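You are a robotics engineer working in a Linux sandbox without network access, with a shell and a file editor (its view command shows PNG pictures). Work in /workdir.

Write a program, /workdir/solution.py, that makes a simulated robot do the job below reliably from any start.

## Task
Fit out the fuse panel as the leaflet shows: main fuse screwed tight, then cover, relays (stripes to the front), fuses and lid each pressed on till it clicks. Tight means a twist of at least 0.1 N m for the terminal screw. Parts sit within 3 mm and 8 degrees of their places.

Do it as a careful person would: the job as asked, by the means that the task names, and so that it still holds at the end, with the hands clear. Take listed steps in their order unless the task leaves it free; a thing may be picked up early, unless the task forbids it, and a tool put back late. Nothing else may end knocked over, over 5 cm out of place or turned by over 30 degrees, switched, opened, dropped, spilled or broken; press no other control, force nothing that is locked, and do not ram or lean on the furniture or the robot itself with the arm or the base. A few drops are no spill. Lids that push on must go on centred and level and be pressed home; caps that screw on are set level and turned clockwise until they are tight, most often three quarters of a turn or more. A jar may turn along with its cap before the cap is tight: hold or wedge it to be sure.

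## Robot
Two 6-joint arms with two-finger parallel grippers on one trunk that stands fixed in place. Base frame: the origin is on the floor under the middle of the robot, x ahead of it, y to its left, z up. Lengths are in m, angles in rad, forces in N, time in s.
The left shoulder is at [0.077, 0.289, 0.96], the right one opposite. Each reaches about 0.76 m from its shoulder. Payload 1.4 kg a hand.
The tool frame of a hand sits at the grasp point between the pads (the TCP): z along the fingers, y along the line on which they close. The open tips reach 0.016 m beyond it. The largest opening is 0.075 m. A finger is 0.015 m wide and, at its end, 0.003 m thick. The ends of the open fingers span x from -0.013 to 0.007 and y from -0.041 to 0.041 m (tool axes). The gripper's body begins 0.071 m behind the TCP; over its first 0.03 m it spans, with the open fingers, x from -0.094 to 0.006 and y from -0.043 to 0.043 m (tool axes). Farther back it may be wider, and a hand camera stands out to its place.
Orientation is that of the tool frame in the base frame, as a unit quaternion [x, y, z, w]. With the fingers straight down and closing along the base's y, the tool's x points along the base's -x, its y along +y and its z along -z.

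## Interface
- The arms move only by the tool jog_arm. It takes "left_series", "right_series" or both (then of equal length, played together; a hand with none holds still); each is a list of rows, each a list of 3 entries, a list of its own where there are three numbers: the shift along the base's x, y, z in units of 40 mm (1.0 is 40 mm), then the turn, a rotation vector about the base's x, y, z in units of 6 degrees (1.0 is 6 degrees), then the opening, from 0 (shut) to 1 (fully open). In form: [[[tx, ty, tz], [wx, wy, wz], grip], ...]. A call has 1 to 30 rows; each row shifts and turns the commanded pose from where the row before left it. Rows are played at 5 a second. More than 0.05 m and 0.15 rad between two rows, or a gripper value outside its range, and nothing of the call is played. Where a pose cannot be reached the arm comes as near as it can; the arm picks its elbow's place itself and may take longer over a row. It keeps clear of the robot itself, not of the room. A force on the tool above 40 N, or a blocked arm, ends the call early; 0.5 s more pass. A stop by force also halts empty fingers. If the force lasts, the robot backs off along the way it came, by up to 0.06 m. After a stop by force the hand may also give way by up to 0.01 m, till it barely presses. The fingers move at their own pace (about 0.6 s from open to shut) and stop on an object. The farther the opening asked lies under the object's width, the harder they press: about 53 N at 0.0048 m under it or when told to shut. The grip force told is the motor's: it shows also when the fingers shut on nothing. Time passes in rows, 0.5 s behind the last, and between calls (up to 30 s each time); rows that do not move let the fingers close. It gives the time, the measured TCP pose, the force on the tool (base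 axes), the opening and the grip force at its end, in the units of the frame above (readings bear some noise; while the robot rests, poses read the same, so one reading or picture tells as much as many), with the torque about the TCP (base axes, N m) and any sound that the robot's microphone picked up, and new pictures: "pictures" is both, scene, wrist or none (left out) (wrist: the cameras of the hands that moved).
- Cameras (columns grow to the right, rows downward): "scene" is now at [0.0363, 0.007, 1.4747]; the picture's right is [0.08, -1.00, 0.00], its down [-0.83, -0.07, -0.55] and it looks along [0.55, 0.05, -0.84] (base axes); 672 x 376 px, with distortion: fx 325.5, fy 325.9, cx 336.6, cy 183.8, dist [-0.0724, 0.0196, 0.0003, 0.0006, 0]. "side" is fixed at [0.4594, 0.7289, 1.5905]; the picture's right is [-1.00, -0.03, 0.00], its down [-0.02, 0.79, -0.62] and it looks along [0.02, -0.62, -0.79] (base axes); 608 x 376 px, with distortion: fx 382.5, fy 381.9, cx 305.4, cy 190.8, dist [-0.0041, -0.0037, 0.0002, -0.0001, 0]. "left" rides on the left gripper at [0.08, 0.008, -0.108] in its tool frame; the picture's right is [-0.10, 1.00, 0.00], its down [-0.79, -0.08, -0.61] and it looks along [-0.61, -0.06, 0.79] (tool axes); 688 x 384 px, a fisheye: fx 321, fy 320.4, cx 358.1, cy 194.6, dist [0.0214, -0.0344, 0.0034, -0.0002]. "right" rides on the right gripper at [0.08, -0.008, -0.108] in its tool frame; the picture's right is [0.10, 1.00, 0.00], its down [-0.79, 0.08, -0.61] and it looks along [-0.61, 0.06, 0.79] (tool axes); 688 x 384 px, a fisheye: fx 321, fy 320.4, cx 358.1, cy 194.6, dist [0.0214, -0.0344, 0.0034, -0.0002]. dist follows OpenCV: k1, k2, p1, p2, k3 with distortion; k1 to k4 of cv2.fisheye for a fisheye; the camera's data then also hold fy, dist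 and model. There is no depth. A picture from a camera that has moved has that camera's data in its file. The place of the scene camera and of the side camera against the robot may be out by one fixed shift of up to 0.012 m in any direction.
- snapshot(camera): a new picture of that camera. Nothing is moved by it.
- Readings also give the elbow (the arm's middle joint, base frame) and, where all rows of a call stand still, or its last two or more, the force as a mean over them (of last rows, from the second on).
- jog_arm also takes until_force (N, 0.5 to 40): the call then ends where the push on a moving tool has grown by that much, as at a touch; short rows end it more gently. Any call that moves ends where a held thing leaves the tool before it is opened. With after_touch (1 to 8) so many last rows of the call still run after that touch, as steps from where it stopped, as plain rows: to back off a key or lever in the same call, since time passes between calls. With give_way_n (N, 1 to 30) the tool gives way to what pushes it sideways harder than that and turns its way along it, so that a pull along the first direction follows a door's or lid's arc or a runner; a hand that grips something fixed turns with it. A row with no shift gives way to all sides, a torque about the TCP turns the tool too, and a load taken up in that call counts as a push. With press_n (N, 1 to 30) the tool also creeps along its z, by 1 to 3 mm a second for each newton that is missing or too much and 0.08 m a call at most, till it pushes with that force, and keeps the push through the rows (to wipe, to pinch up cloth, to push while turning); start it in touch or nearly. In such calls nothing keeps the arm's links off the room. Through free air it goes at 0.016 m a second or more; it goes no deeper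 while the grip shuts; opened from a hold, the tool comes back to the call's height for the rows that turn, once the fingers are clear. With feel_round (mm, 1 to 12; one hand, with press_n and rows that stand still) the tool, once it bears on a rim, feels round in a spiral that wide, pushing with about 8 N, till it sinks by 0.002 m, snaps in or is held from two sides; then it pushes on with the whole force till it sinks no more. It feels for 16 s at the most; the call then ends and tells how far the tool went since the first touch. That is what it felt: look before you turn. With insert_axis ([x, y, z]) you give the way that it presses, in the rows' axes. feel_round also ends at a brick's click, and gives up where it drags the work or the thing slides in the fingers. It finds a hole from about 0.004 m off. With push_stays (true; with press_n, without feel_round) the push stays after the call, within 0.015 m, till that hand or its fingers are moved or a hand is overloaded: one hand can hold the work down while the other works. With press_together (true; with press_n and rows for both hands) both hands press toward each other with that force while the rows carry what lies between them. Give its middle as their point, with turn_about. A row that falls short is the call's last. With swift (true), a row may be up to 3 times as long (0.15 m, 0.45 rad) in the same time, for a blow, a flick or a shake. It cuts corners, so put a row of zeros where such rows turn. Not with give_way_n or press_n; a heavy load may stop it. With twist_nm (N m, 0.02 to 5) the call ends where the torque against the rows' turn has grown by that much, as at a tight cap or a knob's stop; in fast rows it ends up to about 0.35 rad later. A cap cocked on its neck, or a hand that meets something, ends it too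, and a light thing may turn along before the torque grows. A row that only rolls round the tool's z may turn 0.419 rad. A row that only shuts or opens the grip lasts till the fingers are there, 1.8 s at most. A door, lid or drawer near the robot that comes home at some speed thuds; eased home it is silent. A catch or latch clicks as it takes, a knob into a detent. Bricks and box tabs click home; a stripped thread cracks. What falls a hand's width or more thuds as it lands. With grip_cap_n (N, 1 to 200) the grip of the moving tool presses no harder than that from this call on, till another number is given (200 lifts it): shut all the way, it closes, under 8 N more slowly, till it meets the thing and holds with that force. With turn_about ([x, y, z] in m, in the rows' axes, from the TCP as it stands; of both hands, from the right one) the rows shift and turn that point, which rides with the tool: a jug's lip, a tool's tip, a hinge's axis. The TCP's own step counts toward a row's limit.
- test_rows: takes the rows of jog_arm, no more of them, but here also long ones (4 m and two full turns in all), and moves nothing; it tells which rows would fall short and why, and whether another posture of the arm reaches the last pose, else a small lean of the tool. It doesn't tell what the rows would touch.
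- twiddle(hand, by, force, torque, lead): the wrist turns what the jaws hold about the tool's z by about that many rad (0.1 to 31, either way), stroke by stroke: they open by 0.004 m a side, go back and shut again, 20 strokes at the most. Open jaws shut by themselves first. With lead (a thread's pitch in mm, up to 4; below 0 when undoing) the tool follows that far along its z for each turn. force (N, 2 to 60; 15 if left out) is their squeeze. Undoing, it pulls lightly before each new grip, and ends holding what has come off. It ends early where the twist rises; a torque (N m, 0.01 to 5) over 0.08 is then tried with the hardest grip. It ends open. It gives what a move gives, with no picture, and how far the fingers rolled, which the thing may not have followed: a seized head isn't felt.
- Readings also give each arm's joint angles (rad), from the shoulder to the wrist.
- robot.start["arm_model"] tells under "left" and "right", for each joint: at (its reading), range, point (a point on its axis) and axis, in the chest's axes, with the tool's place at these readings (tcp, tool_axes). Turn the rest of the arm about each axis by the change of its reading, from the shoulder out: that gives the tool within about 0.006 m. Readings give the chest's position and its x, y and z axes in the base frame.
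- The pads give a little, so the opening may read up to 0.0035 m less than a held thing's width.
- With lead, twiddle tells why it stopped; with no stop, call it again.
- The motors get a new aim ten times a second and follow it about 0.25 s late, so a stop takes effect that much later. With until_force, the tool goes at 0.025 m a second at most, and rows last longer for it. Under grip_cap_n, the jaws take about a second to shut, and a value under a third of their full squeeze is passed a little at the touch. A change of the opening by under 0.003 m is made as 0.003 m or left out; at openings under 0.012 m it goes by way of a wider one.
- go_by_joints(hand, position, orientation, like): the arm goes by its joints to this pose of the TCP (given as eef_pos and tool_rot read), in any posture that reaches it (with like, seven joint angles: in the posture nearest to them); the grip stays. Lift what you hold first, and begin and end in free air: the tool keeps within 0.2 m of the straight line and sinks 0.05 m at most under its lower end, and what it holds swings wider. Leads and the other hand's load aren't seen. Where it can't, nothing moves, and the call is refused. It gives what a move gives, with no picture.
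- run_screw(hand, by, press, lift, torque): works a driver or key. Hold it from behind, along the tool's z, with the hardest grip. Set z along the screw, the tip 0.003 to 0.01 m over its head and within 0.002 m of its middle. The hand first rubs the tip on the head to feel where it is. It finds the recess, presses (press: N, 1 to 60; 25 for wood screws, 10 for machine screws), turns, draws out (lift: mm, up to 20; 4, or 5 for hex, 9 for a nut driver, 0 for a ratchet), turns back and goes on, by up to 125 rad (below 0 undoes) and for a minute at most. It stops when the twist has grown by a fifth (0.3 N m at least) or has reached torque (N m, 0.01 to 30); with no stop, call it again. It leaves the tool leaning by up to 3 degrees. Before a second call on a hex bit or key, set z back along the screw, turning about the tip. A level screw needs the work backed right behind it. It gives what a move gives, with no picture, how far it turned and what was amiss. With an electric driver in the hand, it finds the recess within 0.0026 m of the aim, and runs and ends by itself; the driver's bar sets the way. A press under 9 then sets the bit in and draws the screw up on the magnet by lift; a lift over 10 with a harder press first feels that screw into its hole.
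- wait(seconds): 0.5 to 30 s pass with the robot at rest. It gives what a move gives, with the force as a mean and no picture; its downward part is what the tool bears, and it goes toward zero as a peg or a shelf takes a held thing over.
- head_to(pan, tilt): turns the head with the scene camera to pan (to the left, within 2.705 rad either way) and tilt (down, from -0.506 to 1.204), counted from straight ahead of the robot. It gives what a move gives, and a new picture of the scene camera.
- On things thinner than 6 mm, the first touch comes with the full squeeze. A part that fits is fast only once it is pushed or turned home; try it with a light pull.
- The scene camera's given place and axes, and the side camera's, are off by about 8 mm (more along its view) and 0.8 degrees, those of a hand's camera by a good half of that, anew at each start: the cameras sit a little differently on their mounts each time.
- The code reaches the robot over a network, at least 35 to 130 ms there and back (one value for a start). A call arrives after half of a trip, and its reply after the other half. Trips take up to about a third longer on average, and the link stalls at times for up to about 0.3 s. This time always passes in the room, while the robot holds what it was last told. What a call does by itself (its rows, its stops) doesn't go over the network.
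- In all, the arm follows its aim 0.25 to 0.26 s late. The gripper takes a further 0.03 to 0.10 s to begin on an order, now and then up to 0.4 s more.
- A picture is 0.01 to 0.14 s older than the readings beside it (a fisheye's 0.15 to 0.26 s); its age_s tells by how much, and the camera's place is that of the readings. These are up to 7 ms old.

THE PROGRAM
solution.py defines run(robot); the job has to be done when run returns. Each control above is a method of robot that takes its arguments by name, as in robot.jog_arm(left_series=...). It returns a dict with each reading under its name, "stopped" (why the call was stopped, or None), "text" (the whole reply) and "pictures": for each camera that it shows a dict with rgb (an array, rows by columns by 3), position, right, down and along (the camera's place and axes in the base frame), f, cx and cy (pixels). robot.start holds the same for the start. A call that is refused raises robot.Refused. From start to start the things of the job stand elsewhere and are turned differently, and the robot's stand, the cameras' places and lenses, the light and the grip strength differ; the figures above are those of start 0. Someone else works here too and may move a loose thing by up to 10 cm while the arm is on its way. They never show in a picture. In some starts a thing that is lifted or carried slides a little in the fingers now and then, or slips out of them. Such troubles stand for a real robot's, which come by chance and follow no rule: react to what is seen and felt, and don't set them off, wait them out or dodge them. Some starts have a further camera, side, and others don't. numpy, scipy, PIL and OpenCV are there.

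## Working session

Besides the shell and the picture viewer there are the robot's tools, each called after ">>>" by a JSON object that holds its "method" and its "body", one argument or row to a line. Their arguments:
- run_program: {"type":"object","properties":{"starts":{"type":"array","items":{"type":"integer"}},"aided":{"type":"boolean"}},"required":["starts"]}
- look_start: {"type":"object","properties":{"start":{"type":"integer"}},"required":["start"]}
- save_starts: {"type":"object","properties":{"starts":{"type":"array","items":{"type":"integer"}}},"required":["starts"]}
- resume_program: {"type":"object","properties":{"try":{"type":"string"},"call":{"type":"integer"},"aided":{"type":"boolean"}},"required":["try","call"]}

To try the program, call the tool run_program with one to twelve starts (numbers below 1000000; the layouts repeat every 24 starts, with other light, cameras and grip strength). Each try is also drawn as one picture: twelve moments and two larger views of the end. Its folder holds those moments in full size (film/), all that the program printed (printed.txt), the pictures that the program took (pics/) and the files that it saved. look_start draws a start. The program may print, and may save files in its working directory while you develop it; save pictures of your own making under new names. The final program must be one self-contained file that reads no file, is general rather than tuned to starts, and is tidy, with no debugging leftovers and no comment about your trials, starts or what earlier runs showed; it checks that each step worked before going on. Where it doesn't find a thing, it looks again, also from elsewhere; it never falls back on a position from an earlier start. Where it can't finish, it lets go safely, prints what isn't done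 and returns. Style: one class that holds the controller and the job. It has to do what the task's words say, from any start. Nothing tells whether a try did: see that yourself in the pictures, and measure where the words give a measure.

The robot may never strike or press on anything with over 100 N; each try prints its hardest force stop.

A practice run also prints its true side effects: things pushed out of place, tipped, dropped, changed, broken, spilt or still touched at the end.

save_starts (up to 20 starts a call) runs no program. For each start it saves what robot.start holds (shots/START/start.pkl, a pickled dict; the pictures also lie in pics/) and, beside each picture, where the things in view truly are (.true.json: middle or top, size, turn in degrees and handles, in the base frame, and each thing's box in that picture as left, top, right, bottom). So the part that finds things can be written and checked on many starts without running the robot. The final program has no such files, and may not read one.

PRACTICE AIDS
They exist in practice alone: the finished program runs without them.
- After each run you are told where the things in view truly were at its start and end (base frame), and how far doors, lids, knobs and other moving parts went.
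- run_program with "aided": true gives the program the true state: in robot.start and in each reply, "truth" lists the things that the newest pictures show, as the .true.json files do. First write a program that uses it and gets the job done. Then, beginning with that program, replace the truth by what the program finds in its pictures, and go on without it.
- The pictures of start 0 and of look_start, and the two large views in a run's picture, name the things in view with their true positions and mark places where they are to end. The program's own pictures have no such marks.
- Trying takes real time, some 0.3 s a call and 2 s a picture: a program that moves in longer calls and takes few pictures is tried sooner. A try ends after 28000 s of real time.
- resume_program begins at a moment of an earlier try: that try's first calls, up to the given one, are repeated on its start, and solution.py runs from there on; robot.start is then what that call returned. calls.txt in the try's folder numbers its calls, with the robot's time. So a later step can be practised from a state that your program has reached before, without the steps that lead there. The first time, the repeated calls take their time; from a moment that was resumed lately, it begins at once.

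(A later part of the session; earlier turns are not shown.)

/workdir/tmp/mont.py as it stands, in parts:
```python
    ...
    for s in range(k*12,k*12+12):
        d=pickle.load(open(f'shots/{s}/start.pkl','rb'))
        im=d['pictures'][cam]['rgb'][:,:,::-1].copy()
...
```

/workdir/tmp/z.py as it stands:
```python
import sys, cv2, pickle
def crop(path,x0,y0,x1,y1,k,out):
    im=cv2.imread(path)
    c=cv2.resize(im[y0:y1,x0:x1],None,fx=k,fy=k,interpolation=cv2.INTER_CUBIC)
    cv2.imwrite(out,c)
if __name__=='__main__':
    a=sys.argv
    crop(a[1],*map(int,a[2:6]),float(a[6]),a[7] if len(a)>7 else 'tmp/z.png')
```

View /workdir/tmp/z.png

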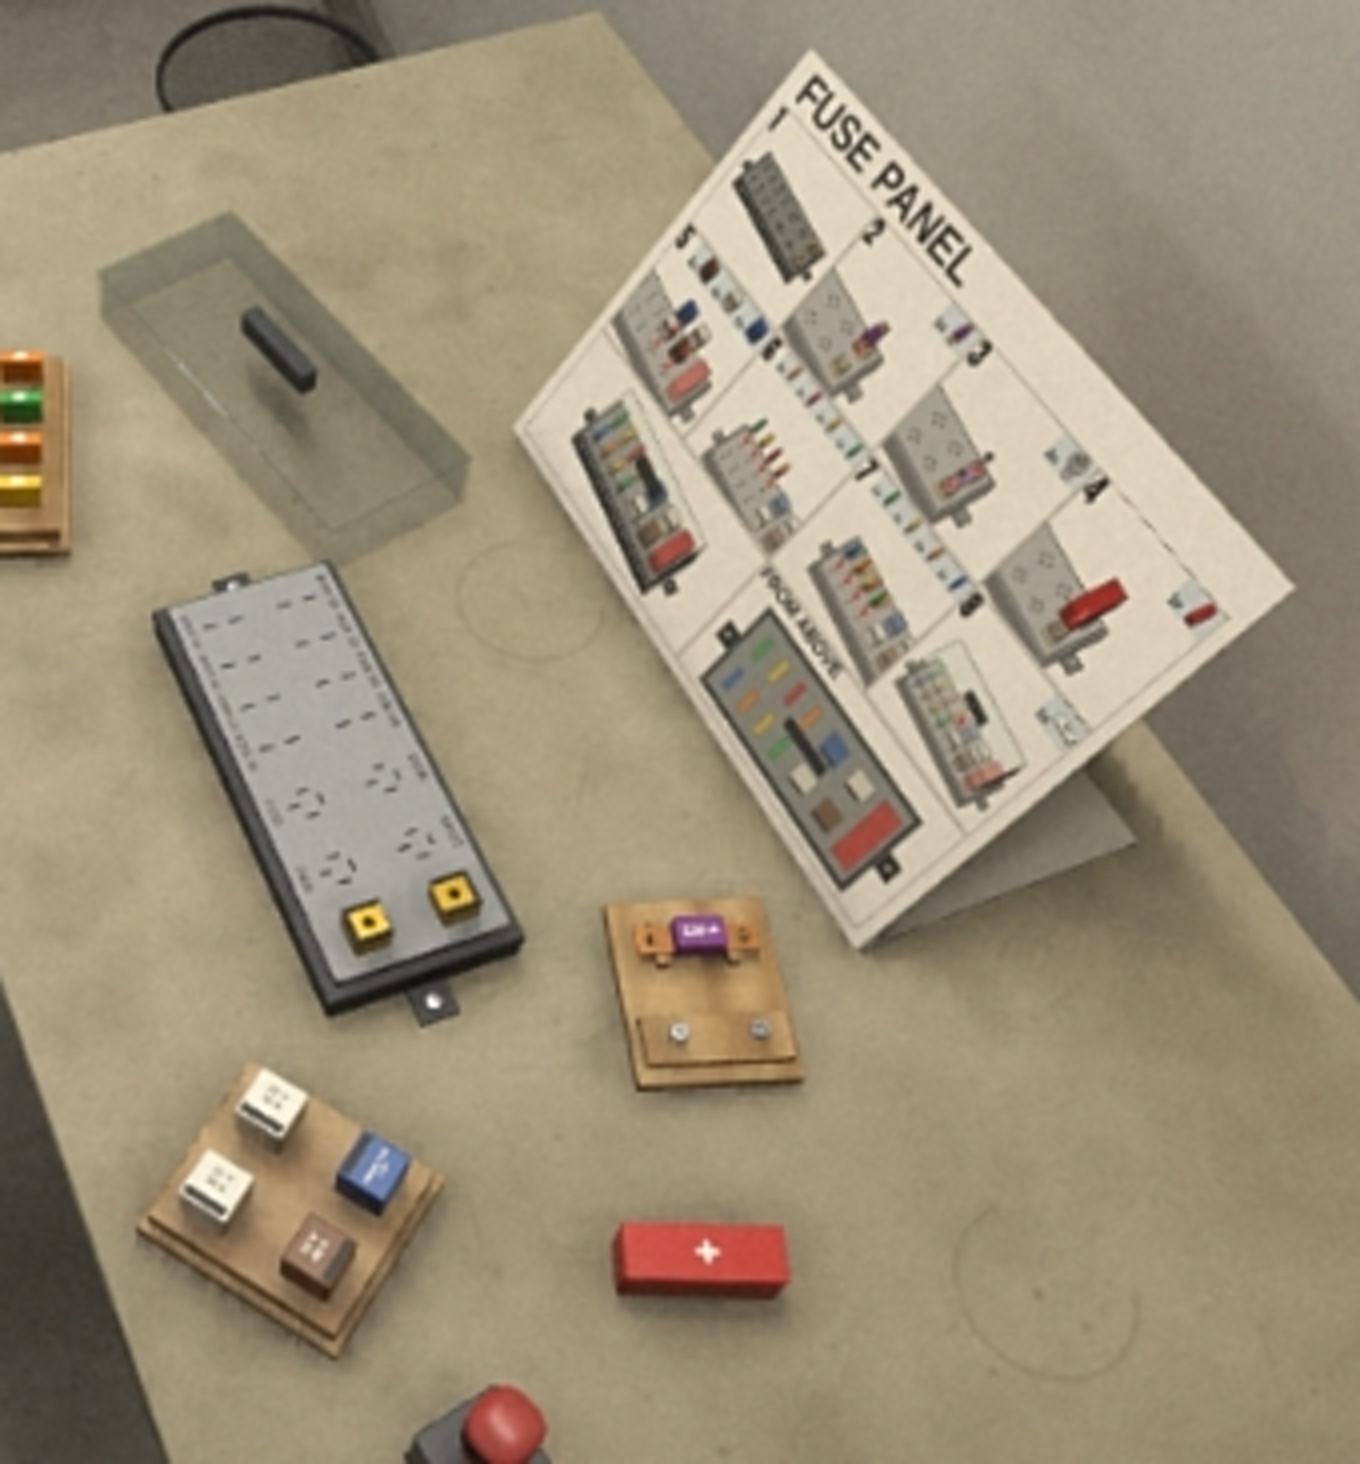

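>>> {"method": "look_start", "body": {
  "start": 1
}}

```text
t: 0.0
left_eef_pos: [0.2745, 0.4469, 0.9957]
left_tool_rot: [-0.001, 1.0, 0.005, -0.002]
left_contact_force: [0.8, 1.3, -0.6]
left_ft_torque: [0.0, 0.0, -0.02]
left_opening: 0.0751
left_finger_force: 0.0
left_joint angles: [-0.511, 0.094, 0.0, 1.665, 1.381, 1.581, -0.51]
left_elbow: [0.099, 0.3222, 1.2231]
right_eef_pos: [0.2458, -0.4773, 0.9739]
right_tool_rot: [0.001, 1.0, -0.003, -0.002]
right_contact_force: [0.2, 0.6, 0.0]
right_ft_torque: [-0.02, 0.0, 0.02]
right_opening: 0.0751
right_finger_force: 0.0
right_joint angles: [-0.653, 0.066, 0.0, 1.78, 1.292, 1.578, -0.651]
right_elbow: [0.0902, -0.3229, 1.223]
chest position: [0.0001, -0.0, 0.96]
chest axes: [[1.0, 0.0, 0.0], [0.0, 1.0, 0.0], [0.0, 0.0, 1.0]]
head pan, tilt: [0.007, 1.018]
pictures: runs/003_start1/pics/000_scene.png, runs/003_start1/pics/000_right.png, runs/003_start1/pics/000_left.png, runs/003_start1/pics/000_side.png
```

View /workdir/runs/003_start1/pics/000_scene.png

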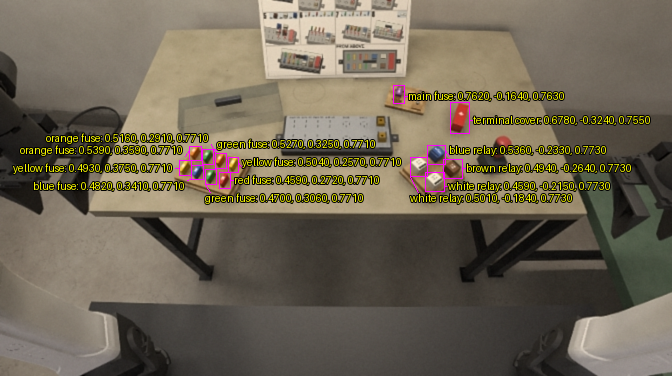

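View /workdir/runs/003_start1/pics/000_side.png

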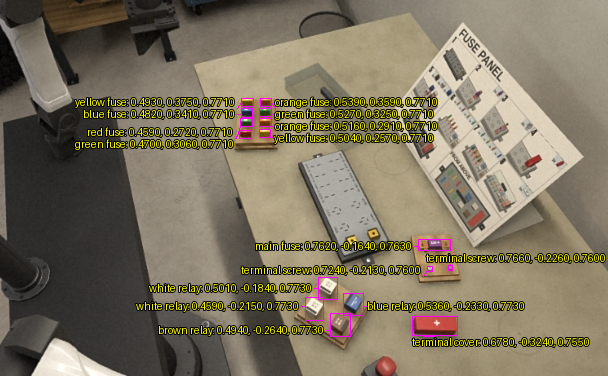

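```bash
cd /workdir; ls runs runs/*; grep -h -o '{"name": "stubby[^}]*}[^}]*}' shots/3/pics/*.json | head -2; python3 - <<'E'
import json
for x in json.load(open('shots/3/pics/000_scene.true.json'))['things']:
    if 'stub' in x['name']: print(x)
E
```

```text
runs:
003_start1

runs/003_start1:
pics
{"name": "stubby screwdriver", "centre": [0.493, -0.362, 0.794], "size": [0.095, 0.036, 0.033], "yaw": -71.0, "tilt": 84, "foot_top_z": [0.745, 0.843], "handles": [[0.492, -0.359, 0.82]], "box": [122, 245, 150, 282]}]}
{"name": "stubby screwdriver", "centre": [0.493, -0.362, 0.794], "size": [0.095, 0.036, 0.033], "yaw": -71.0, "tilt": 84, "foot_top_z": [0.745, 0.843], "handles": [[0.492, -0.359, 0.82]], "box": [418, 225, 443, 263]}]}
{'name': 'stubby screwdriver', 'centre': [0.493, -0.362, 0.794], 'size': [0.095, 0.036, 0.033], 'yaw': -71.0, 'tilt': 84, 'foot_top_z': [0.745, 0.843], 'handles': [[0.492, -0.359, 0.82]], 'box': [506, 224, 526, 244]}
```

```bash
cd /workdir; cat > solution.py <<'E'
import os, sys, pickle, numpy as np
from scipy.spatial.transform import Rotation as Rot
DOWN=np.array([[-1,0,0],[0,1,0],[0,0,-1.]])
def run(robot):
    print(os.getcwd(), os.listdir('.'), os.path.exists('/workdir/tmp/z.py'), [a for a in dir(robot)])
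    st={'r':robot.start}
    cmd={h:[np.array(robot.start[h+'_eef_pos']),Rot.from_quat(robot.start[h+'_tool_rot']).as_matrix()] for h in('left','right')}
    log=[]
    def move(h,p,R,g=1.0,pic=None,hold=2):
        p0,R0=cmd[h]
        d=np.array(p)-p0; w=Rot.from_matrix(R@R0.T).as_rotvec()
        n=max(1,int(np.ceil(max(np.linalg.norm(d)/0.03,np.linalg.norm(w)/0.12))))
        rows=[[list(d/n/0.04),list(w/n/np.radians(6)),g]]*n+[[[0,0,0],[0,0,0],g]]*hold
        kw={h+'_series':rows}
        if pic: kw['pictures']=pic
        r=robot.jog_arm(**kw)
        cmd[h]=[np.array(p,float),R]
        e=np.array(r[h+'_eef_pos'])-p
        ew=Rot.from_matrix(Rot.from_quat(r[h+'_tool_rot']).as_matrix()@R.T).as_rotvec()
        print(h,'t',r['t'],'cmd',np.round(p,4),'err mm',np.round(e*1e3,1),'deg',np.round(np.degrees(ew),2),'F',r[h+'_contact_force'],r['stopped'])
        log.append(r)
        return r
    Ry=lambda a:Rot.from_euler('y',a,degrees=True).as_matrix()
    Rz=lambda a:Rot.from_euler('z',a,degrees=True).as_matrix()
    r=move('right',[0.45,-0.15,0.95],DOWN,pic='wrist'); print(r['text']); print({k:v for k,v in r.items() if k not in('pictures','text')})
    for i in range(2): move('right',[0.45,-0.15,0.95],DOWN)
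    move('right',[0.58,0.0,0.88],DOWN,pic='both')
    move('right',[0.58,-0.03,0.82],DOWN,pic='wrist')
    move('right',[0.58,0.06,0.82],DOWN,pic='wrist')
    move('right',[0.58,0.13,0.82],DOWN,pic='wrist')
    move('right',[0.58,0.13,0.82],DOWN,g=0.0,pic='wrist',hold=5)
    move('right',[0.58,0.0,0.95],DOWN)
    for y,z in [(0.03,0.95),(-0.06,0.98),(0.12,0.98),(0.12,0.9),(-0.06,0.9)]:
        move('right',[0.68,y,z],Ry(-20)@DOWN,pic='wrist')
    move('right',[0.6,-0.2,0.95],DOWN)
    move('right',[0.72,-0.19,0.83],DOWN,pic='wrist')
    move('right',[0.6,-0.2,0.9],DOWN)
    move('right',[0.5,-0.22,0.83],DOWN,pic='wrist')
    move('right',[0.5,-0.22,0.93],DOWN)
    move('right',[0.53,-0.38,0.90],DOWN,pic='wrist')
    move('right',[0.35,-0.38,0.97],DOWN)
    move('left',[0.5,0.32,0.83],DOWN,pic='both')
    move('left',[0.5,0.32,0.95],DOWN)
    pickle.dump(log,open('log.pkl','wb'))
E
```

```text
(no output)
```

>>> {"method": "run_program", "body": {
  "starts": [1],
  "aided": true
}}

```text
start 1: the program ran to its end; ended at 41 s after 23 calls; force stops 0; side effects: none; picture: runs/004_start1/film.png
truly, at the start (base frame, m): main fuse middle [0.762, -0.164, 0.763], turned -107.0 degrees; green fuse middle [0.527, 0.325, 0.771], turned -108.0 degrees; yellow fuse middle [0.493, 0.375, 0.771], turned -108.0 degrees; red fuse middle [0.459, 0.272, 0.771], turned -108.0 degrees; orange fuse middle [0.516, 0.291, 0.771], turned -108.0 degrees; blue fuse middle [0.482, 0.341, 0.771], turned -108.0 degrees; orange fuse middle [0.539, 0.359, 0.771], turned -108.0 degrees; yellow fuse middle [0.504, 0.257, 0.771], turned -108.0 degrees; green fuse middle [0.47, 0.306, 0.771], turned -108.0 degrees; blue relay middle [0.536, -0.233, 0.773], turned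 -144.0 degrees; white relay middle [0.459, -0.215, 0.773], turned -54.0 degrees; white relay middle [0.501, -0.184, 0.773], turned -54.0 degrees; brown relay middle [0.494, -0.264, 0.773], turned 36.0 degrees; terminal screw middle [0.724, -0.213, 0.76], turned -107.0 degrees; terminal screw middle [0.766, -0.226, 0.76], turned -107.0 degrees; terminal cover middle [0.678, -0.324, 0.755], turned -112.0 degrees
truly, at the end (base frame, m): main fuse middle [0.762, -0.164, 0.763], turned -107.0 degrees; green fuse middle [0.527, 0.325, 0.771], turned -108.0 degrees; yellow fuse middle [0.493, 0.375, 0.771], turned -108.0 degrees; red fuse middle [0.459, 0.272, 0.771], turned -108.0 degrees; orange fuse middle [0.516, 0.291, 0.771], turned -108.0 degrees; blue fuse middle [0.482, 0.341, 0.771], turned -108.0 degrees; orange fuse middle [0.539, 0.359, 0.771], turned -108.0 degrees; yellow fuse middle [0.504, 0.257, 0.771], turned -108.0 degrees; green fuse middle [0.47, 0.306, 0.771], turned -108.0 degrees; blue relay middle [0.536, -0.233, 0.773], turned -144.0 degrees; white relay middle [0.459, -0.215, 0.773], turned -54.0 degrees; white relay middle [0.501, -0.184, 0.773], turned -54.0 degrees; brown relay middle [0.494, -0.264, 0.773], turned 36.0 degrees; terminal screw middle [0.724, -0.213, 0.76], turned -107.0 degrees; terminal screw middle [0.766, -0.226, 0.76], turned -107.0 degrees; terminal cover middle [0.678, -0.324, 0.755], turned -112.0 degrees
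_z': [0.74, 0.769]}]}
right t 4.8 cmd [ 0.45 -0.15  0.95] err mm [13.9  3.4 -0.8] deg [ 1.26 -2.98  0.11] F [-2.3, -1.5, -1.1] None
right t 6.0 cmd [ 0.45 -0.15  0.95] err mm [13.9  3.4 -0.8] deg [ 1.26 -2.98  0.11] F [-1.9, -0.9, -1.2] None
right t 6.8 cmd [0.58 0.   0.88] err mm [-111.3 -141.3   63.1] deg [ 1.15 -3.32  0.11] F [2.4, 0.7, 0.6] None
right t 8.4 cmd [ 0.58 -0.03  0.82] err mm [-126.4 -143.6   66.2] deg [ 0.   -0.11  0.  ] F [1.8, 0.3, 0.0] None
right t 10.0 cmd [0.58 0.06 0.82] err mm [-126.  -141.8   67. ] deg [ 0.34 -0.57  0.34] F [-1.7, -0.6, -0.5] None
right t 11.2 cmd [0.58 0.13 0.82] err mm [-105.  -152.7   61.3] deg [ 3.78 -6.19  0.34] F [-4.5, -2.9, -2.0] None
right t 13.4 cmd [0.58 0.13 0.82] err mm [-102.3 -151.5   63.2] deg [ 4.24 -6.88  0.  ] F [-3.2, -1.3, -1.1] None
right t 14.6 cmd [0.58 0.   0.95] err mm [-113.5  -75.6  -23.8] deg [ 2.29 -4.93 -0.23] F [1.6, 0.9, -0.4] None
right t 15.8 cmd [0.68 0.03 0.95] err mm [-146.8  -82.1  -14.9] deg [5.18 0.28 0.33] F [-2.1, -1.1, -0.7] None
right t 17.6 cmd [ 0.68 -0.06  0.98] err mm [-181.4  -99.9  -23.9] deg [ 0.36  9.22 -0.05] F [3.8, 1.2, 1.8] None
right t 18.6 cmd [0.68 0.12 0.98] err mm [-153.7 -214.   -18.1] deg [3.74 1.7  0.54] F [-4.2, -1.5, -2.7] None
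right t 20.2 cmd [0.68 0.12 0.9 ] err mm [-183.  -225.9  -23.2] deg [0.77 8.98 0.25] F [3.3, 1.7, 0.0] None
right t 22.4 cmd [ 0.68 -0.06  0.9 ] err mm [-183.2 -226.3  -24.9] deg [ 0.47  8.86 -0.03] F [1.7, -0.2, 0.3] None
right t 24.6 cmd [ 0.6  -0.2   0.95] err mm [-176.7 -226.9  -24.1] deg [ 0.57  7.22 -0.34] F [-2.3, -0.4, -0.1] None
right t 25.8 cmd [ 0.72 -0.19  0.83] err mm [-232.4 -235.5   34.7] deg [-0.34  3.78 -0.23] F [-5.5, 1.4, -0.7] None
right t 27.8 cmd [ 0.6 -0.2  0.9] err mm [-253.1 -230.2   42.2] deg [ 0.69  8.38 -0.23] F [1.1, 0.0, -0.2] None
right t 29.8 cmd [ 0.5  -0.22  0.83] err mm [-252.  -230.7   41.3] deg [ 0.69  8.26 -0.23] F [0.8, -1.0, -0.1] None
right t 31.6 cmd [ 0.5  -0.22  0.93] err mm [-251.1 -230.8   42. ] deg [ 0.57  8.15 -0.23] F [1.1, 0.8, -0.2] None
right t 33.8 cmd [ 0.53 -0.38  0.9 ] err mm [-251.9 -231.7   42.3] deg [ 0.34  7.8  -0.23] F [-0.4, 1.1, 0.7] None
right t 36.2 cmd [ 0.35 -0.38  0.97] err mm [-250.4 -232.4   40.6] deg [ 0.46  8.02 -0.23] F [0.9, 0.5, -0.4] None
left t 39.4 cmd [0.5  0.32 0.83] err mm [ 0.1  0.5 -0.1] deg [-0.11 -0.46 -0.23] F [-2.6, -1.0, -0.7] None
left t 40.8 cmd [0.5  0.32 0.95] err mm [ 18.9   0.7 -29.5] deg [ 0.11 -5.04 -0.23] F [-4.5, 0.0, -2.0] None
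```

```bash
cd /workdir; ls runs/004_start1 runs/004_start1/*; head -c 3500 runs/004_start1/printed.txt; echo; cat runs/004_start1/calls.txt | cut -c1-250; python3 - <<'E'
import pickle,glob
L=pickle.load(open(glob.glob('runs/004_start1/**/log.pkl',recursive=True)[0],'rb'))
for r in L[1:8]: print(r['text'].split('truth')[0][:1500]); print('---')
E
```

```text
runs/004_start1/calls.txt
runs/004_start1/film.png
runs/004_start1/log.pkl
runs/004_start1/printed.txt
runs/004_start1/solution.py

runs/004_start1:
calls.txt
film
film.png
log.pkl
pics
printed.txt
solution.py

runs/004_start1/film:
00_0s.png
01_6s.png
02_7s.png
03_7s.png
04_13s.png
05_19s.png
06_25s.png
07_30s.png
08_36s.png
09_36s.png
10_39s.png
11_41s.png

runs/004_start1/pics:
000_left.json
000_left.png
000_right.json
000_right.png
000_scene.json
000_scene.png
000_side.json
000_side.png
001_right.json
001_right.png
005_right.json
005_right.png
005_scene.json
005_scene.png
006_right.json
006_right.png
007_right.json
007_right.png
008_right.json
008_right.png
009_right.json
009_right.png
012_right.json
012_right.png
013_right.json
013_right.png
014_right.json
014_right.png
016_right.json
016_right.png
017_right.json
017_right.png
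020_right.json
020_right.png
022_right.json
022_right.png
025_right.json
025_right.png
028_left.json
028_left.png
028_scene.json
028_scene.png
/workdir/runs/004_start1 ['.link', 'solution.py', 'printed.txt', 'pics'] True ['Refused', '__class__', '__delattr__', '__dict__', '__dir__', '__doc__', '__eq__', '__firstlineno__', '__format__', '__ge__', '__getattr__', '__getattribute__', '__getstate__', '__gt__', '__hash__', '__init__', '__init_subclass__', '__le__', '__lt__', '__module__', '__ne__', '__new__', '__reduce__', '__reduce_ex__', '__repr__', '__setattr__', '__sizeof__', '__static_attributes__', '__str__', '__subclasshook__', '__weakref__', '_answer', '_n', 'start']
right t 3.6 cmd [ 0.45 -0.15  0.95] err mm [13.8  3.5 -0.8] deg [ 1.26 -2.98  0.11] F [-1.0, -0.6, -1.0] None
t: 3.6
left_eef_pos: [0.2745, 0.447, 0.9957]
left_tool_rot: [-0.001, 1.0, 0.005, -0.002]
left_contact_force: [-0.7, 0.0, -0.2]
left_mean force: [0.11, -0.27, -0.24]
left_ft_torque: [0.01, 0.01, 0.0]
left_opening: 0.0751
left_finger_force: 0.1
left_joint angles: [-0.511, 0.094, 0.0, 1.665, 1.379, 1.581, -0.51]
left_elbow: [0.099, 0.3222, 1.2231]
right_eef_pos: [0.4638, -0.1465, 0.9492]
right_tool_rot: [-0.001, 1.0, 0.011, 0.026]
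right_contact_force: [-1.0, -0.6, -1.0]
right_mean force: [-1.92, -0.54, -0.82]
right_ft_torque: [0.06, -0.17, -0.01]
right_opening: 0.0751
right_finger_force: 0.1
right_joint angles: [0.328, 0.819, 0.0, 0.789, 1.477, 1.566, 0.326]
right_elbow: [0.2609, -0.2311, 1.1398]
right joints allow a turn about the tool's z of: [1.745, -2.443]
chest position: [0.0001, -0.0, 0.96]
chest axes: [[1.0, 0.0, 0.0], [0.0, 1.0, 0.0], [0.0, 0.0, 1.0]]
head pan, tilt: [0.007, 1.018]
{'stopped': None, 't': 3.6, 'left_eef_pos': [0.2745, 0.447, 0.9957], 'left_tool_rot': [-0.001, 1.0, 0.005, -0.002], 'left_contact_force': [-0.7, 0.0, -0.2], 'left_mean force': [0.11, -0.27, -0.24], 'left_ft_torque': [0.01, 0.01, 0.0], 'left_opening': 0.0751, 'left_finger_force': 0.1, 'left_joint angles': [-0.511, 0.094, 0.0, 1.665, 1.379, 1.581, -0.51], 'left_elbow': [0.099, 0.3222, 1.2231], 'right_eef_pos': [0.4638, -0.1465, 0.9492], 'right_tool_rot': [-0.001, 1.0, 0.011, 0.026], 'right_contact_force': [-1.0, -0.6, -1.0], 'right_mean force': [-1.92, -0.54, -0.82], 'right_ft_torque': [0.06, -0.17, -0.01], 'right_opening': 0.0751, 'right_finger_force': 0.1, 'right_joint angles': [0.328, 0.819, 0.0, 0.789, 1.477, 1.566, 0.326], 'right_elbow': [0.2609, -0.2311, 1.1398], "right joints allow a turn about the tool's z of": [1.745, -2.443], 'chest position': [0.0001, -0.0, 0.96], 'chest axes': [[1.0, 0.0, 0.0], [0.0, 1.0, 0.0], [0.0, 0.0, 1.0]], 'head pan, tilt': [0.007, 1.018], 'truth': [{'name': 'main fuse', 'centre': [0.762, -0.164, 0.763], 'size': [0.019, 0.068, 0.015], 'yaw': -107.0, 'tilt': 0, 'foot_top_z': [0.756, 0.771]}, {'name': 'green fuse', 'centre': [0.527, 0.325, 0.771], 'size': [0.009, 0.029, 0.034], 'yaw': -108.0, 'tilt': 0, 'foot_top_z': [0.753, 0.788]}, {'name': 'yellow fuse', 'centre': [0.493, 0.375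, 0.771], 'size': [0.009, 0.029, 0.034], 'yaw': -108.0, 'tilt': 0, 'foot_top_z': [0.753, 0.788]}, {'name': 'red fuse', 'centre': [0.459, 0.272, 0.771], 'size': [0.009, 0.029, 0.034], 'yaw': -108.0, 'tilt': 0, 'foot_top_z': [0.753, 0.788]}, {'name': 'orange fuse', 'centre': [0.516, 0.291, 0.771], 'size': [0.009, 0.029, 0.034], 'yaw': -108.0, 'tilt': 0, 'foot_top_z': [0.753, 0.788]}, {'name': 'blue fuse', 'centre': [0.482, 0.341, 0.771], 'size': [0.009, 0.029, 0.034], 'yaw': -108.0, 'tilt': 0, 'foot_top_z': [0.753, 0.788]}, {'name': 'orange fuse', 'centre': [0.539, 0.359, 0.771], 'size': [0.009, 0.029, 0.034], 'yaw': 
1 3.6 s jog_arm
2 4.8 s jog_arm
3 6.0 s jog_arm
4 6.8 s jog_arm
5 8.4 s jog_arm
6 10.0 s jog_arm
7 11.2 s jog_arm
8 13.4 s jog_arm
9 14.6 s jog_arm
10 15.8 s jog_arm
11 17.6 s jog_arm
12 18.6 s jog_arm
13 20.2 s jog_arm
14 22.4 s jog_arm
15 24.6 s jog_arm
16 25.8 s jog_arm
17 27.8 s jog_arm
18 29.8 s jog_arm
19 31.6 s jog_arm
20 33.8 s jog_arm
21 36.2 s jog_arm
22 39.4 s jog_arm
23 40.8 s jog_arm
t: 4.8
left_eef_pos: [0.2745, 0.447, 0.9957]
left_tool_rot: [-0.001, 1.0, 0.005, -0.002]
left_contact_force: [0.1, 0.3, -0.6]
left_mean force: [-0.24, 0.12, -0.18]
left_ft_torque: [0.01, 0.0, -0.01]
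left_opening: 0.0751
left_finger_force: 0.1
left_joint angles: [-0.511, 0.094, 0.0, 1.665, 1.379, 1.581, -0.51]
left_elbow: [0.099, 0.3222, 1.2231]
right_eef_pos: [0.4639, -0.1466, 0.9492]
right_tool_rot: [-0.001, 1.0, 0.011, 0.026]
right_contact_force: [-2.3, -1.5, -1.1]
right_mean force: [-2.11, -0.86, -0.95]
right_ft_torque: [0.08, -0.16, -0.04]
right_opening: 0.0751
right_finger_force: 0.0
right_joint angles: [0.328, 0.819, 0.0, 0.789, 1.477, 1.566, 0.326]
right_elbow: [0.2609, -0.2311, 1.1398]
right joints allow a turn about the tool's z of: [1.745, -2.443]
chest position: [0.0001, -0.0, 0.96]
chest axes: [[1.0, 0.0, 0.0], [0.0, 1.0, 0.0], [0.0, 0.0, 1.0]]
head pan, tilt: [0.007, 1.018]
---
t: 6.0
left_eef_pos: [0.2745, 0.447, 0.9957]
left_tool_rot: [-0.001, 1.0, 0.005, -0.002]
left_contact_force: [-0.5, 0.3, 0.1]
left_mean force: [-0.29, -0.06, -0.18]
left_ft_torque: [0.02, 0.02, -0.01]
left_opening: 0.0751
left_finger_force: 0.0
left_joint angles: [-0.511, 0.094, 0.0, 1.665, 1.379, 1.581, -0.51]
left_elbow: [0.099, 0.3222, 1.2231]
right_eef_pos: [0.4639, -0.1466, 0.9492]
right_tool_rot: [-0.001, 1.0, 0.011, 0.026]
right_contact_force: [-1.9, -0.9, -1.2]
right_mean force: [-2.42, -0.64, -1.05]
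right_ft_torque: [0.06, -0.15, 0.01]
right_opening: 0.0751
right_finger_force: 0.1
right_joint angles: [0.328, 0.819, 0.0, 0.789, 1.477, 1.566, 0.326]
right_elbow: [0.2609, -0.2311, 1.1398]
right joints allow a turn about the tool's z of: [1.745, -2.443]
chest position: [0.0001, -0.0, 0.96]
chest axes: [[1.0, 0.0, 0.0], [0.0, 1.0, 0.0], [0.0, 0.0, 1.0]]
head pan, tilt: [0.007, 1.018]
---
t: 6.8
left_eef_pos: [0.2745, 0.447, 0.9957]
left_tool_rot: [-0.001, 1.0, 0.005, -0.002]
left_contact_force: [-0.5, -0.2, 0.3]
left_ft_torque: [-0.01, 0.01, 0.02]
left_opening: 0.0751
left_finger_force: 0.1
left_joint angles: [-0.511, 0.094, 0.0, 1.665, 1.379, 1.581, -0.51]
left_elbow: [0.099, 0.3222, 1.2231]
right_eef_pos: [0.4687, -0.1413, 0.9431]
right_tool_rot: [-0.001, 1.0, 0.01, 0.029]
right_contact_force: [2.4, 0.7, 0.6]
right_ft_torque: [0.08, -0.16, 0.0]
right_opening: 0.0751
right_finger_force: 0.1
right_joint angles: [0.337, 0.848, 0.0, 0.761, 1.473, 1.571, 0.335]
right_elbow: [0.2659, -0.2279, 1.1351]
right hand out of reach, approached as far as the arm can: row 1 (row 1: joint 4 at its end (1 is at the shoulder); short by 0.018 m and 0.0 rad)
right joints allow a turn about the tool's z of: [1.745, -2.443]
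chest position: [0.0001, -0.0, 0.96]
chest axes: [[1.0, 0.0, 0.0], [0.0, 1.0, 0.0], [0.0, 0.0, 1.0]]
head pan, tilt: [0.007, 1.018]
---
t: 8.4
left_eef_pos: [0.2745, 0.447, 0.9957]
left_tool_rot: [-0.001, 1.0, 0.005, -0.002]
left_contact_force: [-0.4, 1.0, -0.6]
left_mean force: [0.11, -0.24, -0.19]
left_ft_torque: [-0.01, 0.01, 0.0]
left_opening: 0.0751
left_finger_force: 0.0
left_joint angles: [-0.511, 0.094, 0.0, 1.665, 1.379, 1.581, -0.51]
left_elbow: [0.099, 0.3222, 1.2231]
right_eef_pos: [0.4536, -0.1736, 0.8862]
right_tool_rot: [0.0, 1.0, 0.0, 0.001]
right_contact_force: [1.8, 0.3, 0.0]
right_mean force: [2.79, 0.82, -0.11]
right_ft_torque: [0.0, -0.02, 0.01]
right_opening: 0.0751
right_finger_force: 0.1
right_joint angles: [0.281, 0.77, 0.0, 1.133, 1.237, 1.571, 0.281]
right_elbow: [0.2559, -0.243, 1.1499]
right joints allow a turn about the tool's z of: [1.745, -2.443]
chest position: [0.0001, -0.0, 0.96]
chest axes: [[1.0, 0.0, 0.0], [0.0, 1.0, 0.0], [0.0, 0.0, 1.0]]
head pan, tilt: [0.007, 1.018]
---
t: 10.0
left_eef_pos: [0.2744, 0.4471, 0.9957]
left_tool_rot: [-0.001, 1.0, 0.005, -0.002]
left_contact_force: [-0.5, -0.7, -0.1]
left_mean force: [0.06, 0.09, -0.11]
left_ft_torque: [0.02, 0.01, -0.02]
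left_opening: 0.0751
left_finger_force: 0.0
left_joint angles: [-0.511, 0.094, 0.0, 1.665, 1.379, 1.581, -0.51]
left_elbow: [0.099, 0.3222, 1.2231]
right_eef_pos: [0.454, -0.0818, 0.887]
right_tool_rot: [-0.003, 1.0, 0.003, 0.005]
right_contact_force: [-1.7, -0.6, -0.5]
right_mean force: [-2.2, -1.28, -0.12]
right_ft_torque: [0.0, 0.0, 0.0]
right_opening: 0.0751
right_finger_force: 0.0
right_joint angles: [0.463, 0.951, 0.0, 0.803, 1.377, 1.571, 0.457]
right_elbow: [0.2699, -0.1949, 1.1131]
right joints allow a turn about the tool's z of: [1.571, -2.618]
chest position: [0.0001, -0.0, 0.96]
chest axes: [[1.0, 0.0, 0.0], [0.0, 1.0, 0.0], [0.0, 0.0, 1.0]]
head pan, tilt: [0.007, 1.018]
---
t: 11.2
left_eef_pos: [0.2745, 0.447, 0.9957]
left_tool_rot: [-0.001, 1.0, 0.005, -0.002]
left_contact_force: [0.1, 0.2, -0.4]
left_ft_torque: [0.02, -0.04, 0.0]
left_opening: 0.0751
left_finger_force: 0.0
left_joint angles: [-0.511, 0.094, 0.0, 1.665, 1.379, 1.581, -0.51]
left_elbow: [0.099, 0.3222, 1.2231]
right_eef_pos: [0.475, -0.0227, 0.8813]
right_tool_rot: [-0.003, 0.998, 0.033, 0.054]
right_contact_force: [-4.5, -2.9, -2.0]
right_ft_torque: [0.26, -0.38, -0.01]
right_opening: 0.0751
right_finger_force: 0.0
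right_joint angles: [0.543, 1.126, 0.0, 0.482, 1.407, 1.569, 0.539]
right_elbow: [0.281, -0.1659, 1.073]
right hand out of reach, approached as far as the arm can: row 3 (row 3: joint 4 at its end (1 is at the shoulder); short by 0.025 m and 0.0 rad)
right joints allow a turn about the tool's z of: [1.396, 0.0]
chest position: [0.0001, -0.0, 0.96]
chest axes: [[1.0, 0.0, 0.0], [0.0, 1.0, 0.0], [0.0, 0.0, 1.0]]
head pan, tilt: [0.007, 1.018]
---
t: 13.4
left_eef_pos: [0.2745, 0.447, 0.9957]
left_tool_rot: [-0.001, 1.0, 0.005, -0.002]
left_contact_force: [-1.1, 0.6, 0.8]
left_mean force: [-0.36, 0.12, 0.03]
left_ft_torque: [0.03, -0.01, 0.01]
left_opening: 0.0751
left_finger_force: 0.0
left_joint angles: [-0.511, 0.094, 0.0, 1.665, 1.379, 1.581, -0.51]
left_elbow: [0.099, 0.3222, 1.2231]
right_eef_pos: [0.4777, -0.0215, 0.8832]
right_tool_rot: [0.0, 0.998, 0.037, 0.06]
right_contact_force: [-3.2, -1.3, -1.1]
right_mean force: [-2.25, -1.04, -1.76]
right_ft_torque: [0.19, -0.36, 0.01]
right_opening: 0.0
right_finger_force: 38.4
right_joint angles: [0.543, 1.127, 0.0, 0.469, 1.403, 1.571, 0.541]
right_elbow: [0.281, -0.1659, 1.073]
right joints allow a turn about the tool's z of: [1.396, 0.0]
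chest position: [0.0001, -0.0, 0.96]
chest axes: [[1.0, 0.0, 0.0], [0.0, 1.0, 0.0], [0.0, 0.0, 1.0]]
head pan, tilt: [0.007, 1.018]
---
```

```bash
cd /workdir; mkdir -p dev; cat > dev/kin.py <<'E'
import numpy as np, cv2
from scipy.spatial.transform import Rotation as Rot
DOWN=np.array([[-1,0,0],[0,1,0],[0,0,-1.]])
def Rx(a): return Rot.from_euler('x',a,degrees=True).as_matrix()
def Ry(a): return Rot.from_euler('y',a,degrees=True).as_matrix()
def Rz(a): return Rot.from_euler('z',a,degrees=True).as_matrix()
L1,L2,OFF,L3,L4=0.264,0.25224,0.2402,0.0739,0.1664
BASE={'left':np.array([0.06,0.3,0.96]),'right':np.array([0.06,-0.3,0.96])}
def fk(h,q):
    s=1 if h=='right' else -1
    q1,q2,_,q4,q5,q6,q7=q
    Rb=Rz(np.degrees(s*q1))
    d=lambda a:np.array([np.sin(a),0,np.cos(a)])
    a=q2+q4+q5
    w=np.array([0.02,0,0])+L1*d(q2)+L2*d(q2+q4-OFF)+L3*d(a)
    R=Rb@Ry(np.degrees(a))@Rx(np.degrees(s*(q6-np.pi/2)))@Rz(np.degrees(s*q7))
    return BASE[h]+Rb@w+L4*R[:,2],R
def ik(h,p,R):
    s=1 if h=='right' else -1
    w=np.asarray(p)-L4*R[:,2]-BASE[h]
    phi=np.arctan2(w[1],w[0]); Rb=Rz(np.degrees(phi))
    M=Rb.T@R; w=Rb.T@w
    a,b,c=Rot.from_matrix(M).as_euler('YXZ')
    a%=2*np.pi
    r=w[0]-0.02-L3*np.sin(a); z=w[2]-L3*np.cos(a)
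    D=np.hypot(r,z)
    cs=(D*D-L1*L1-L2*L2)/(2*L1*L2)
    bend=np.arccos(np.clip(cs,-1,1))
    q2=np.arctan2(r,z)-np.arctan2(L2*np.sin(bend),L1+L2*np.cos(bend))
    q4=bend+OFF
    return np.array([s*phi,q2,0,q4,a-q2-q4,np.pi/2+s*b,s*c]),D
class Cam:
    def __init__(s,c):
        s.p=np.array(c['position'],float); s.R=np.array([c['right'],c['down'],c['along']],float).T
        u,_,v=np.linalg.svd(s.R); s.R=u@v
        s.K=np.array([[c['f'],0,c['cx']],[0,c['fy'],c['cy']],[0,0,1]]); s.d=np.array(c['dist'],float); s.fish=c['model']=='fisheye'
        s.rgb=c.get('rgb')
    def pix(s,Q):
        Q=np.asarray(Q,float); x=Q[...,0]/Q[...,2]; y=Q[...,1]/Q[...,2]; d=s.d
        if s.fish:
            r=np.hypot(Q[...,0],Q[...,1])+1e-12; t=np.arctan2(r,Q[...,2]); t2=t*t
            k=t*(1+t2*(d[0]+t2*(d[1]+t2*(d[2]+t2*d[3]))))/r; x=Q[...,0]*k; y=Q[...,1]*k
        else:
            r2=x*x+y*y; k=1+r2*(d[0]+r2*(d[1]+r2*d[4]))
            x,y=x*k+2*d[2]*x*y+d[3]*(r2+2*x*x),y*k+d[2]*(r2+2*y*y)+2*d[3]*x*y
        return np.stack([s.K[0,0]*x+s.K[0,2],s.K[1,1]*y+s.K[1,2]],-1)
    def proj(s,P): return s.pix((np.asarray(P,float)-s.p)@s.R)
    def ray(s,uv):
        uv=np.asarray(uv,float).reshape(-1,1,2)
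        n=(cv2.fisheye.undistortPoints(uv,s.K,s.d) if s.fish else cv2.undistortPoints(uv,s.K,s.d)).reshape(-1,2)
        v=np.c_[n,np.ones(len(n))]@s.R.T
        return v/np.linalg.norm(v,axis=1)[:,None]
    def plane(s,uv,z):
        v=s.ray(uv); return s.p+v*((z-s.p[2])/v[:,2])[:,None]
    def ortho(s,c,z,size,res,yaw=0):
        # top view: up = +x(yaw), left = +y(yaw)
        nx,ny=int(size[0]/res),int(size[1]/res)
        a=(nx/2-.5-np.arange(nx))*res; b=(ny/2-.5-np.arange(ny))*res
        A,B=np.meshgrid(a,b,indexing='ij'); cs,sn=np.cos(np.radians(yaw)),np.sin(np.radians(yaw))
        P=np.stack([c[0]+cs*A-sn*B,c[1]+sn*A+cs*B,np.full_like(A,z)],-1)
        uv=s.proj(P).astype(np.float32)
        return cv2.remap(s.rgb,uv[...,0],uv[...,1],cv2.INTER_CUBIC)
E
cat > tmp/t1.py <<'E'
import sys; sys.path.insert(0,'/workdir/dev')
from kin import *
import pickle
L=pickle.load(open('runs/004_start1/log.pkl','rb'))
for r in L[::3]:
  for h in('left','right'):
    p,R=fk(h,r[h+'_joint angles']); R0=Rot.from_quat(r[h+'_tool_rot']).as_matrix()
    print(h,np.round((p-r[h+'_eef_pos'])*1e3,1),np.round(np.degrees(Rot.from_matrix(R@R0.T).as_rotvec()),2),np.round(ik(h,r[h+'_eef_pos'],R0)[0]-r[h+'_joint angles'],3))
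for k in range(2):
  ims=[]
  for s in range(12*k,12*k+12):
    d=pickle.load(open(f'shots/{s}/start.pkl','rb'))
    im=Cam(d['pictures']['side']).ortho((0.6,0),0.76,(0.7,1.2),0.002)[:,:,::-1].copy()
    for y in(0.3,-0.3):
        for rr in (0.53,0.6,0.7):
            cv2.circle(im,(int(300-y/0.002),int(175+0.54/0.002)),int(rr/0.002),(0,255,0) if rr==0.53 else (255,255,0),1)
    cv2.putText(im,str(s),(5,25),0,0.9,(0,255,255),2)
    ims.append(im)
  cv2.imwrite(f'tmp/o{k}.png',np.vstack([np.hstack(ims[i*3:i*3+3]) for i in range(4)]))
E
python3 tmp/t1.py
```

```text
left [44.2 -0.  -0. ] [ 0.04 -0.12 -0.06] [-0.083 -0.141  0.     0.144 -0.002  0.    -0.082]
right [44.2 -0.2  2. ] [ 0.04 -0.    0.01] [ 0.034 -0.231  0.     0.397 -0.165  0.003  0.034]
left [44.2 -0.  -0. ] [ 0.04 -0.12 -0.06] [-0.083 -0.141  0.     0.144 -0.002  0.    -0.082]
right [43.8 -0.2  2.3] [-0.03  0.09 -0.  ] [ 0.034 -0.236  0.     0.412 -0.177  0.002  0.034]
left [44.2 -0.  -0. ] [ 0.04 -0.12 -0.06] [-0.083 -0.141  0.     0.144 -0.002  0.    -0.082]
right [43.5 -0.2  4.8] [ 0.05  0.03 -0.11] [ 0.048 -0.283  0.     0.55  -0.266  0.007  0.045]
left [44.2 -0.  -0. ] [ 0.04 -0.12 -0.06] [-0.083 -0.141  0.     0.144 -0.002  0.    -0.082]
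right [41.3 -1.2 14.6] [-0.02  0.01 -0.01] [ 0.041 -0.346  0.     0.702 -0.353  0.014  0.039]
left [44.2 -0.  -0. ] [ 0.04 -0.12 -0.06] [-0.083 -0.141  0.     0.144 -0.002  0.    -0.082]
right [43.6  0.5  8.6] [-0.01 -0.07 -0.05] [ 0.037 -0.184  0.     0.355 -0.168  0.006  0.036]
left [44.2 -0.  -0. ] [ 0.04 -0.12 -0.06] [-0.083 -0.141  0.     0.144 -0.002  0.    -0.082]
right [43.8 -0.5 -2.7] [-0.11  0.02 -0.01] [-0.024 -0.257  0.     0.463 -0.206 -0.001 -0.024]
left [44.2 -0.  -0. ] [ 0.04 -0.12 -0.06] [-0.083 -0.141  0.     0.144 -0.002  0.    -0.082]
right [43.1  0.1 -6. ] [ 0.04 -0.03  0.06] [-0.085 -0.139  0.     0.124  0.009  0.011 -0.083]
left [43.9  0.5  0.1] [0.03 0.08 0.06] [-0.003 -0.196  0.     0.356 -0.161 -0.001 -0.004]
right [43.8 -0.3 -5.9] [-0.03 -0.05 -0.03] [-0.129 -0.048  0.     0.036 -0.004  0.006 -0.131]
```

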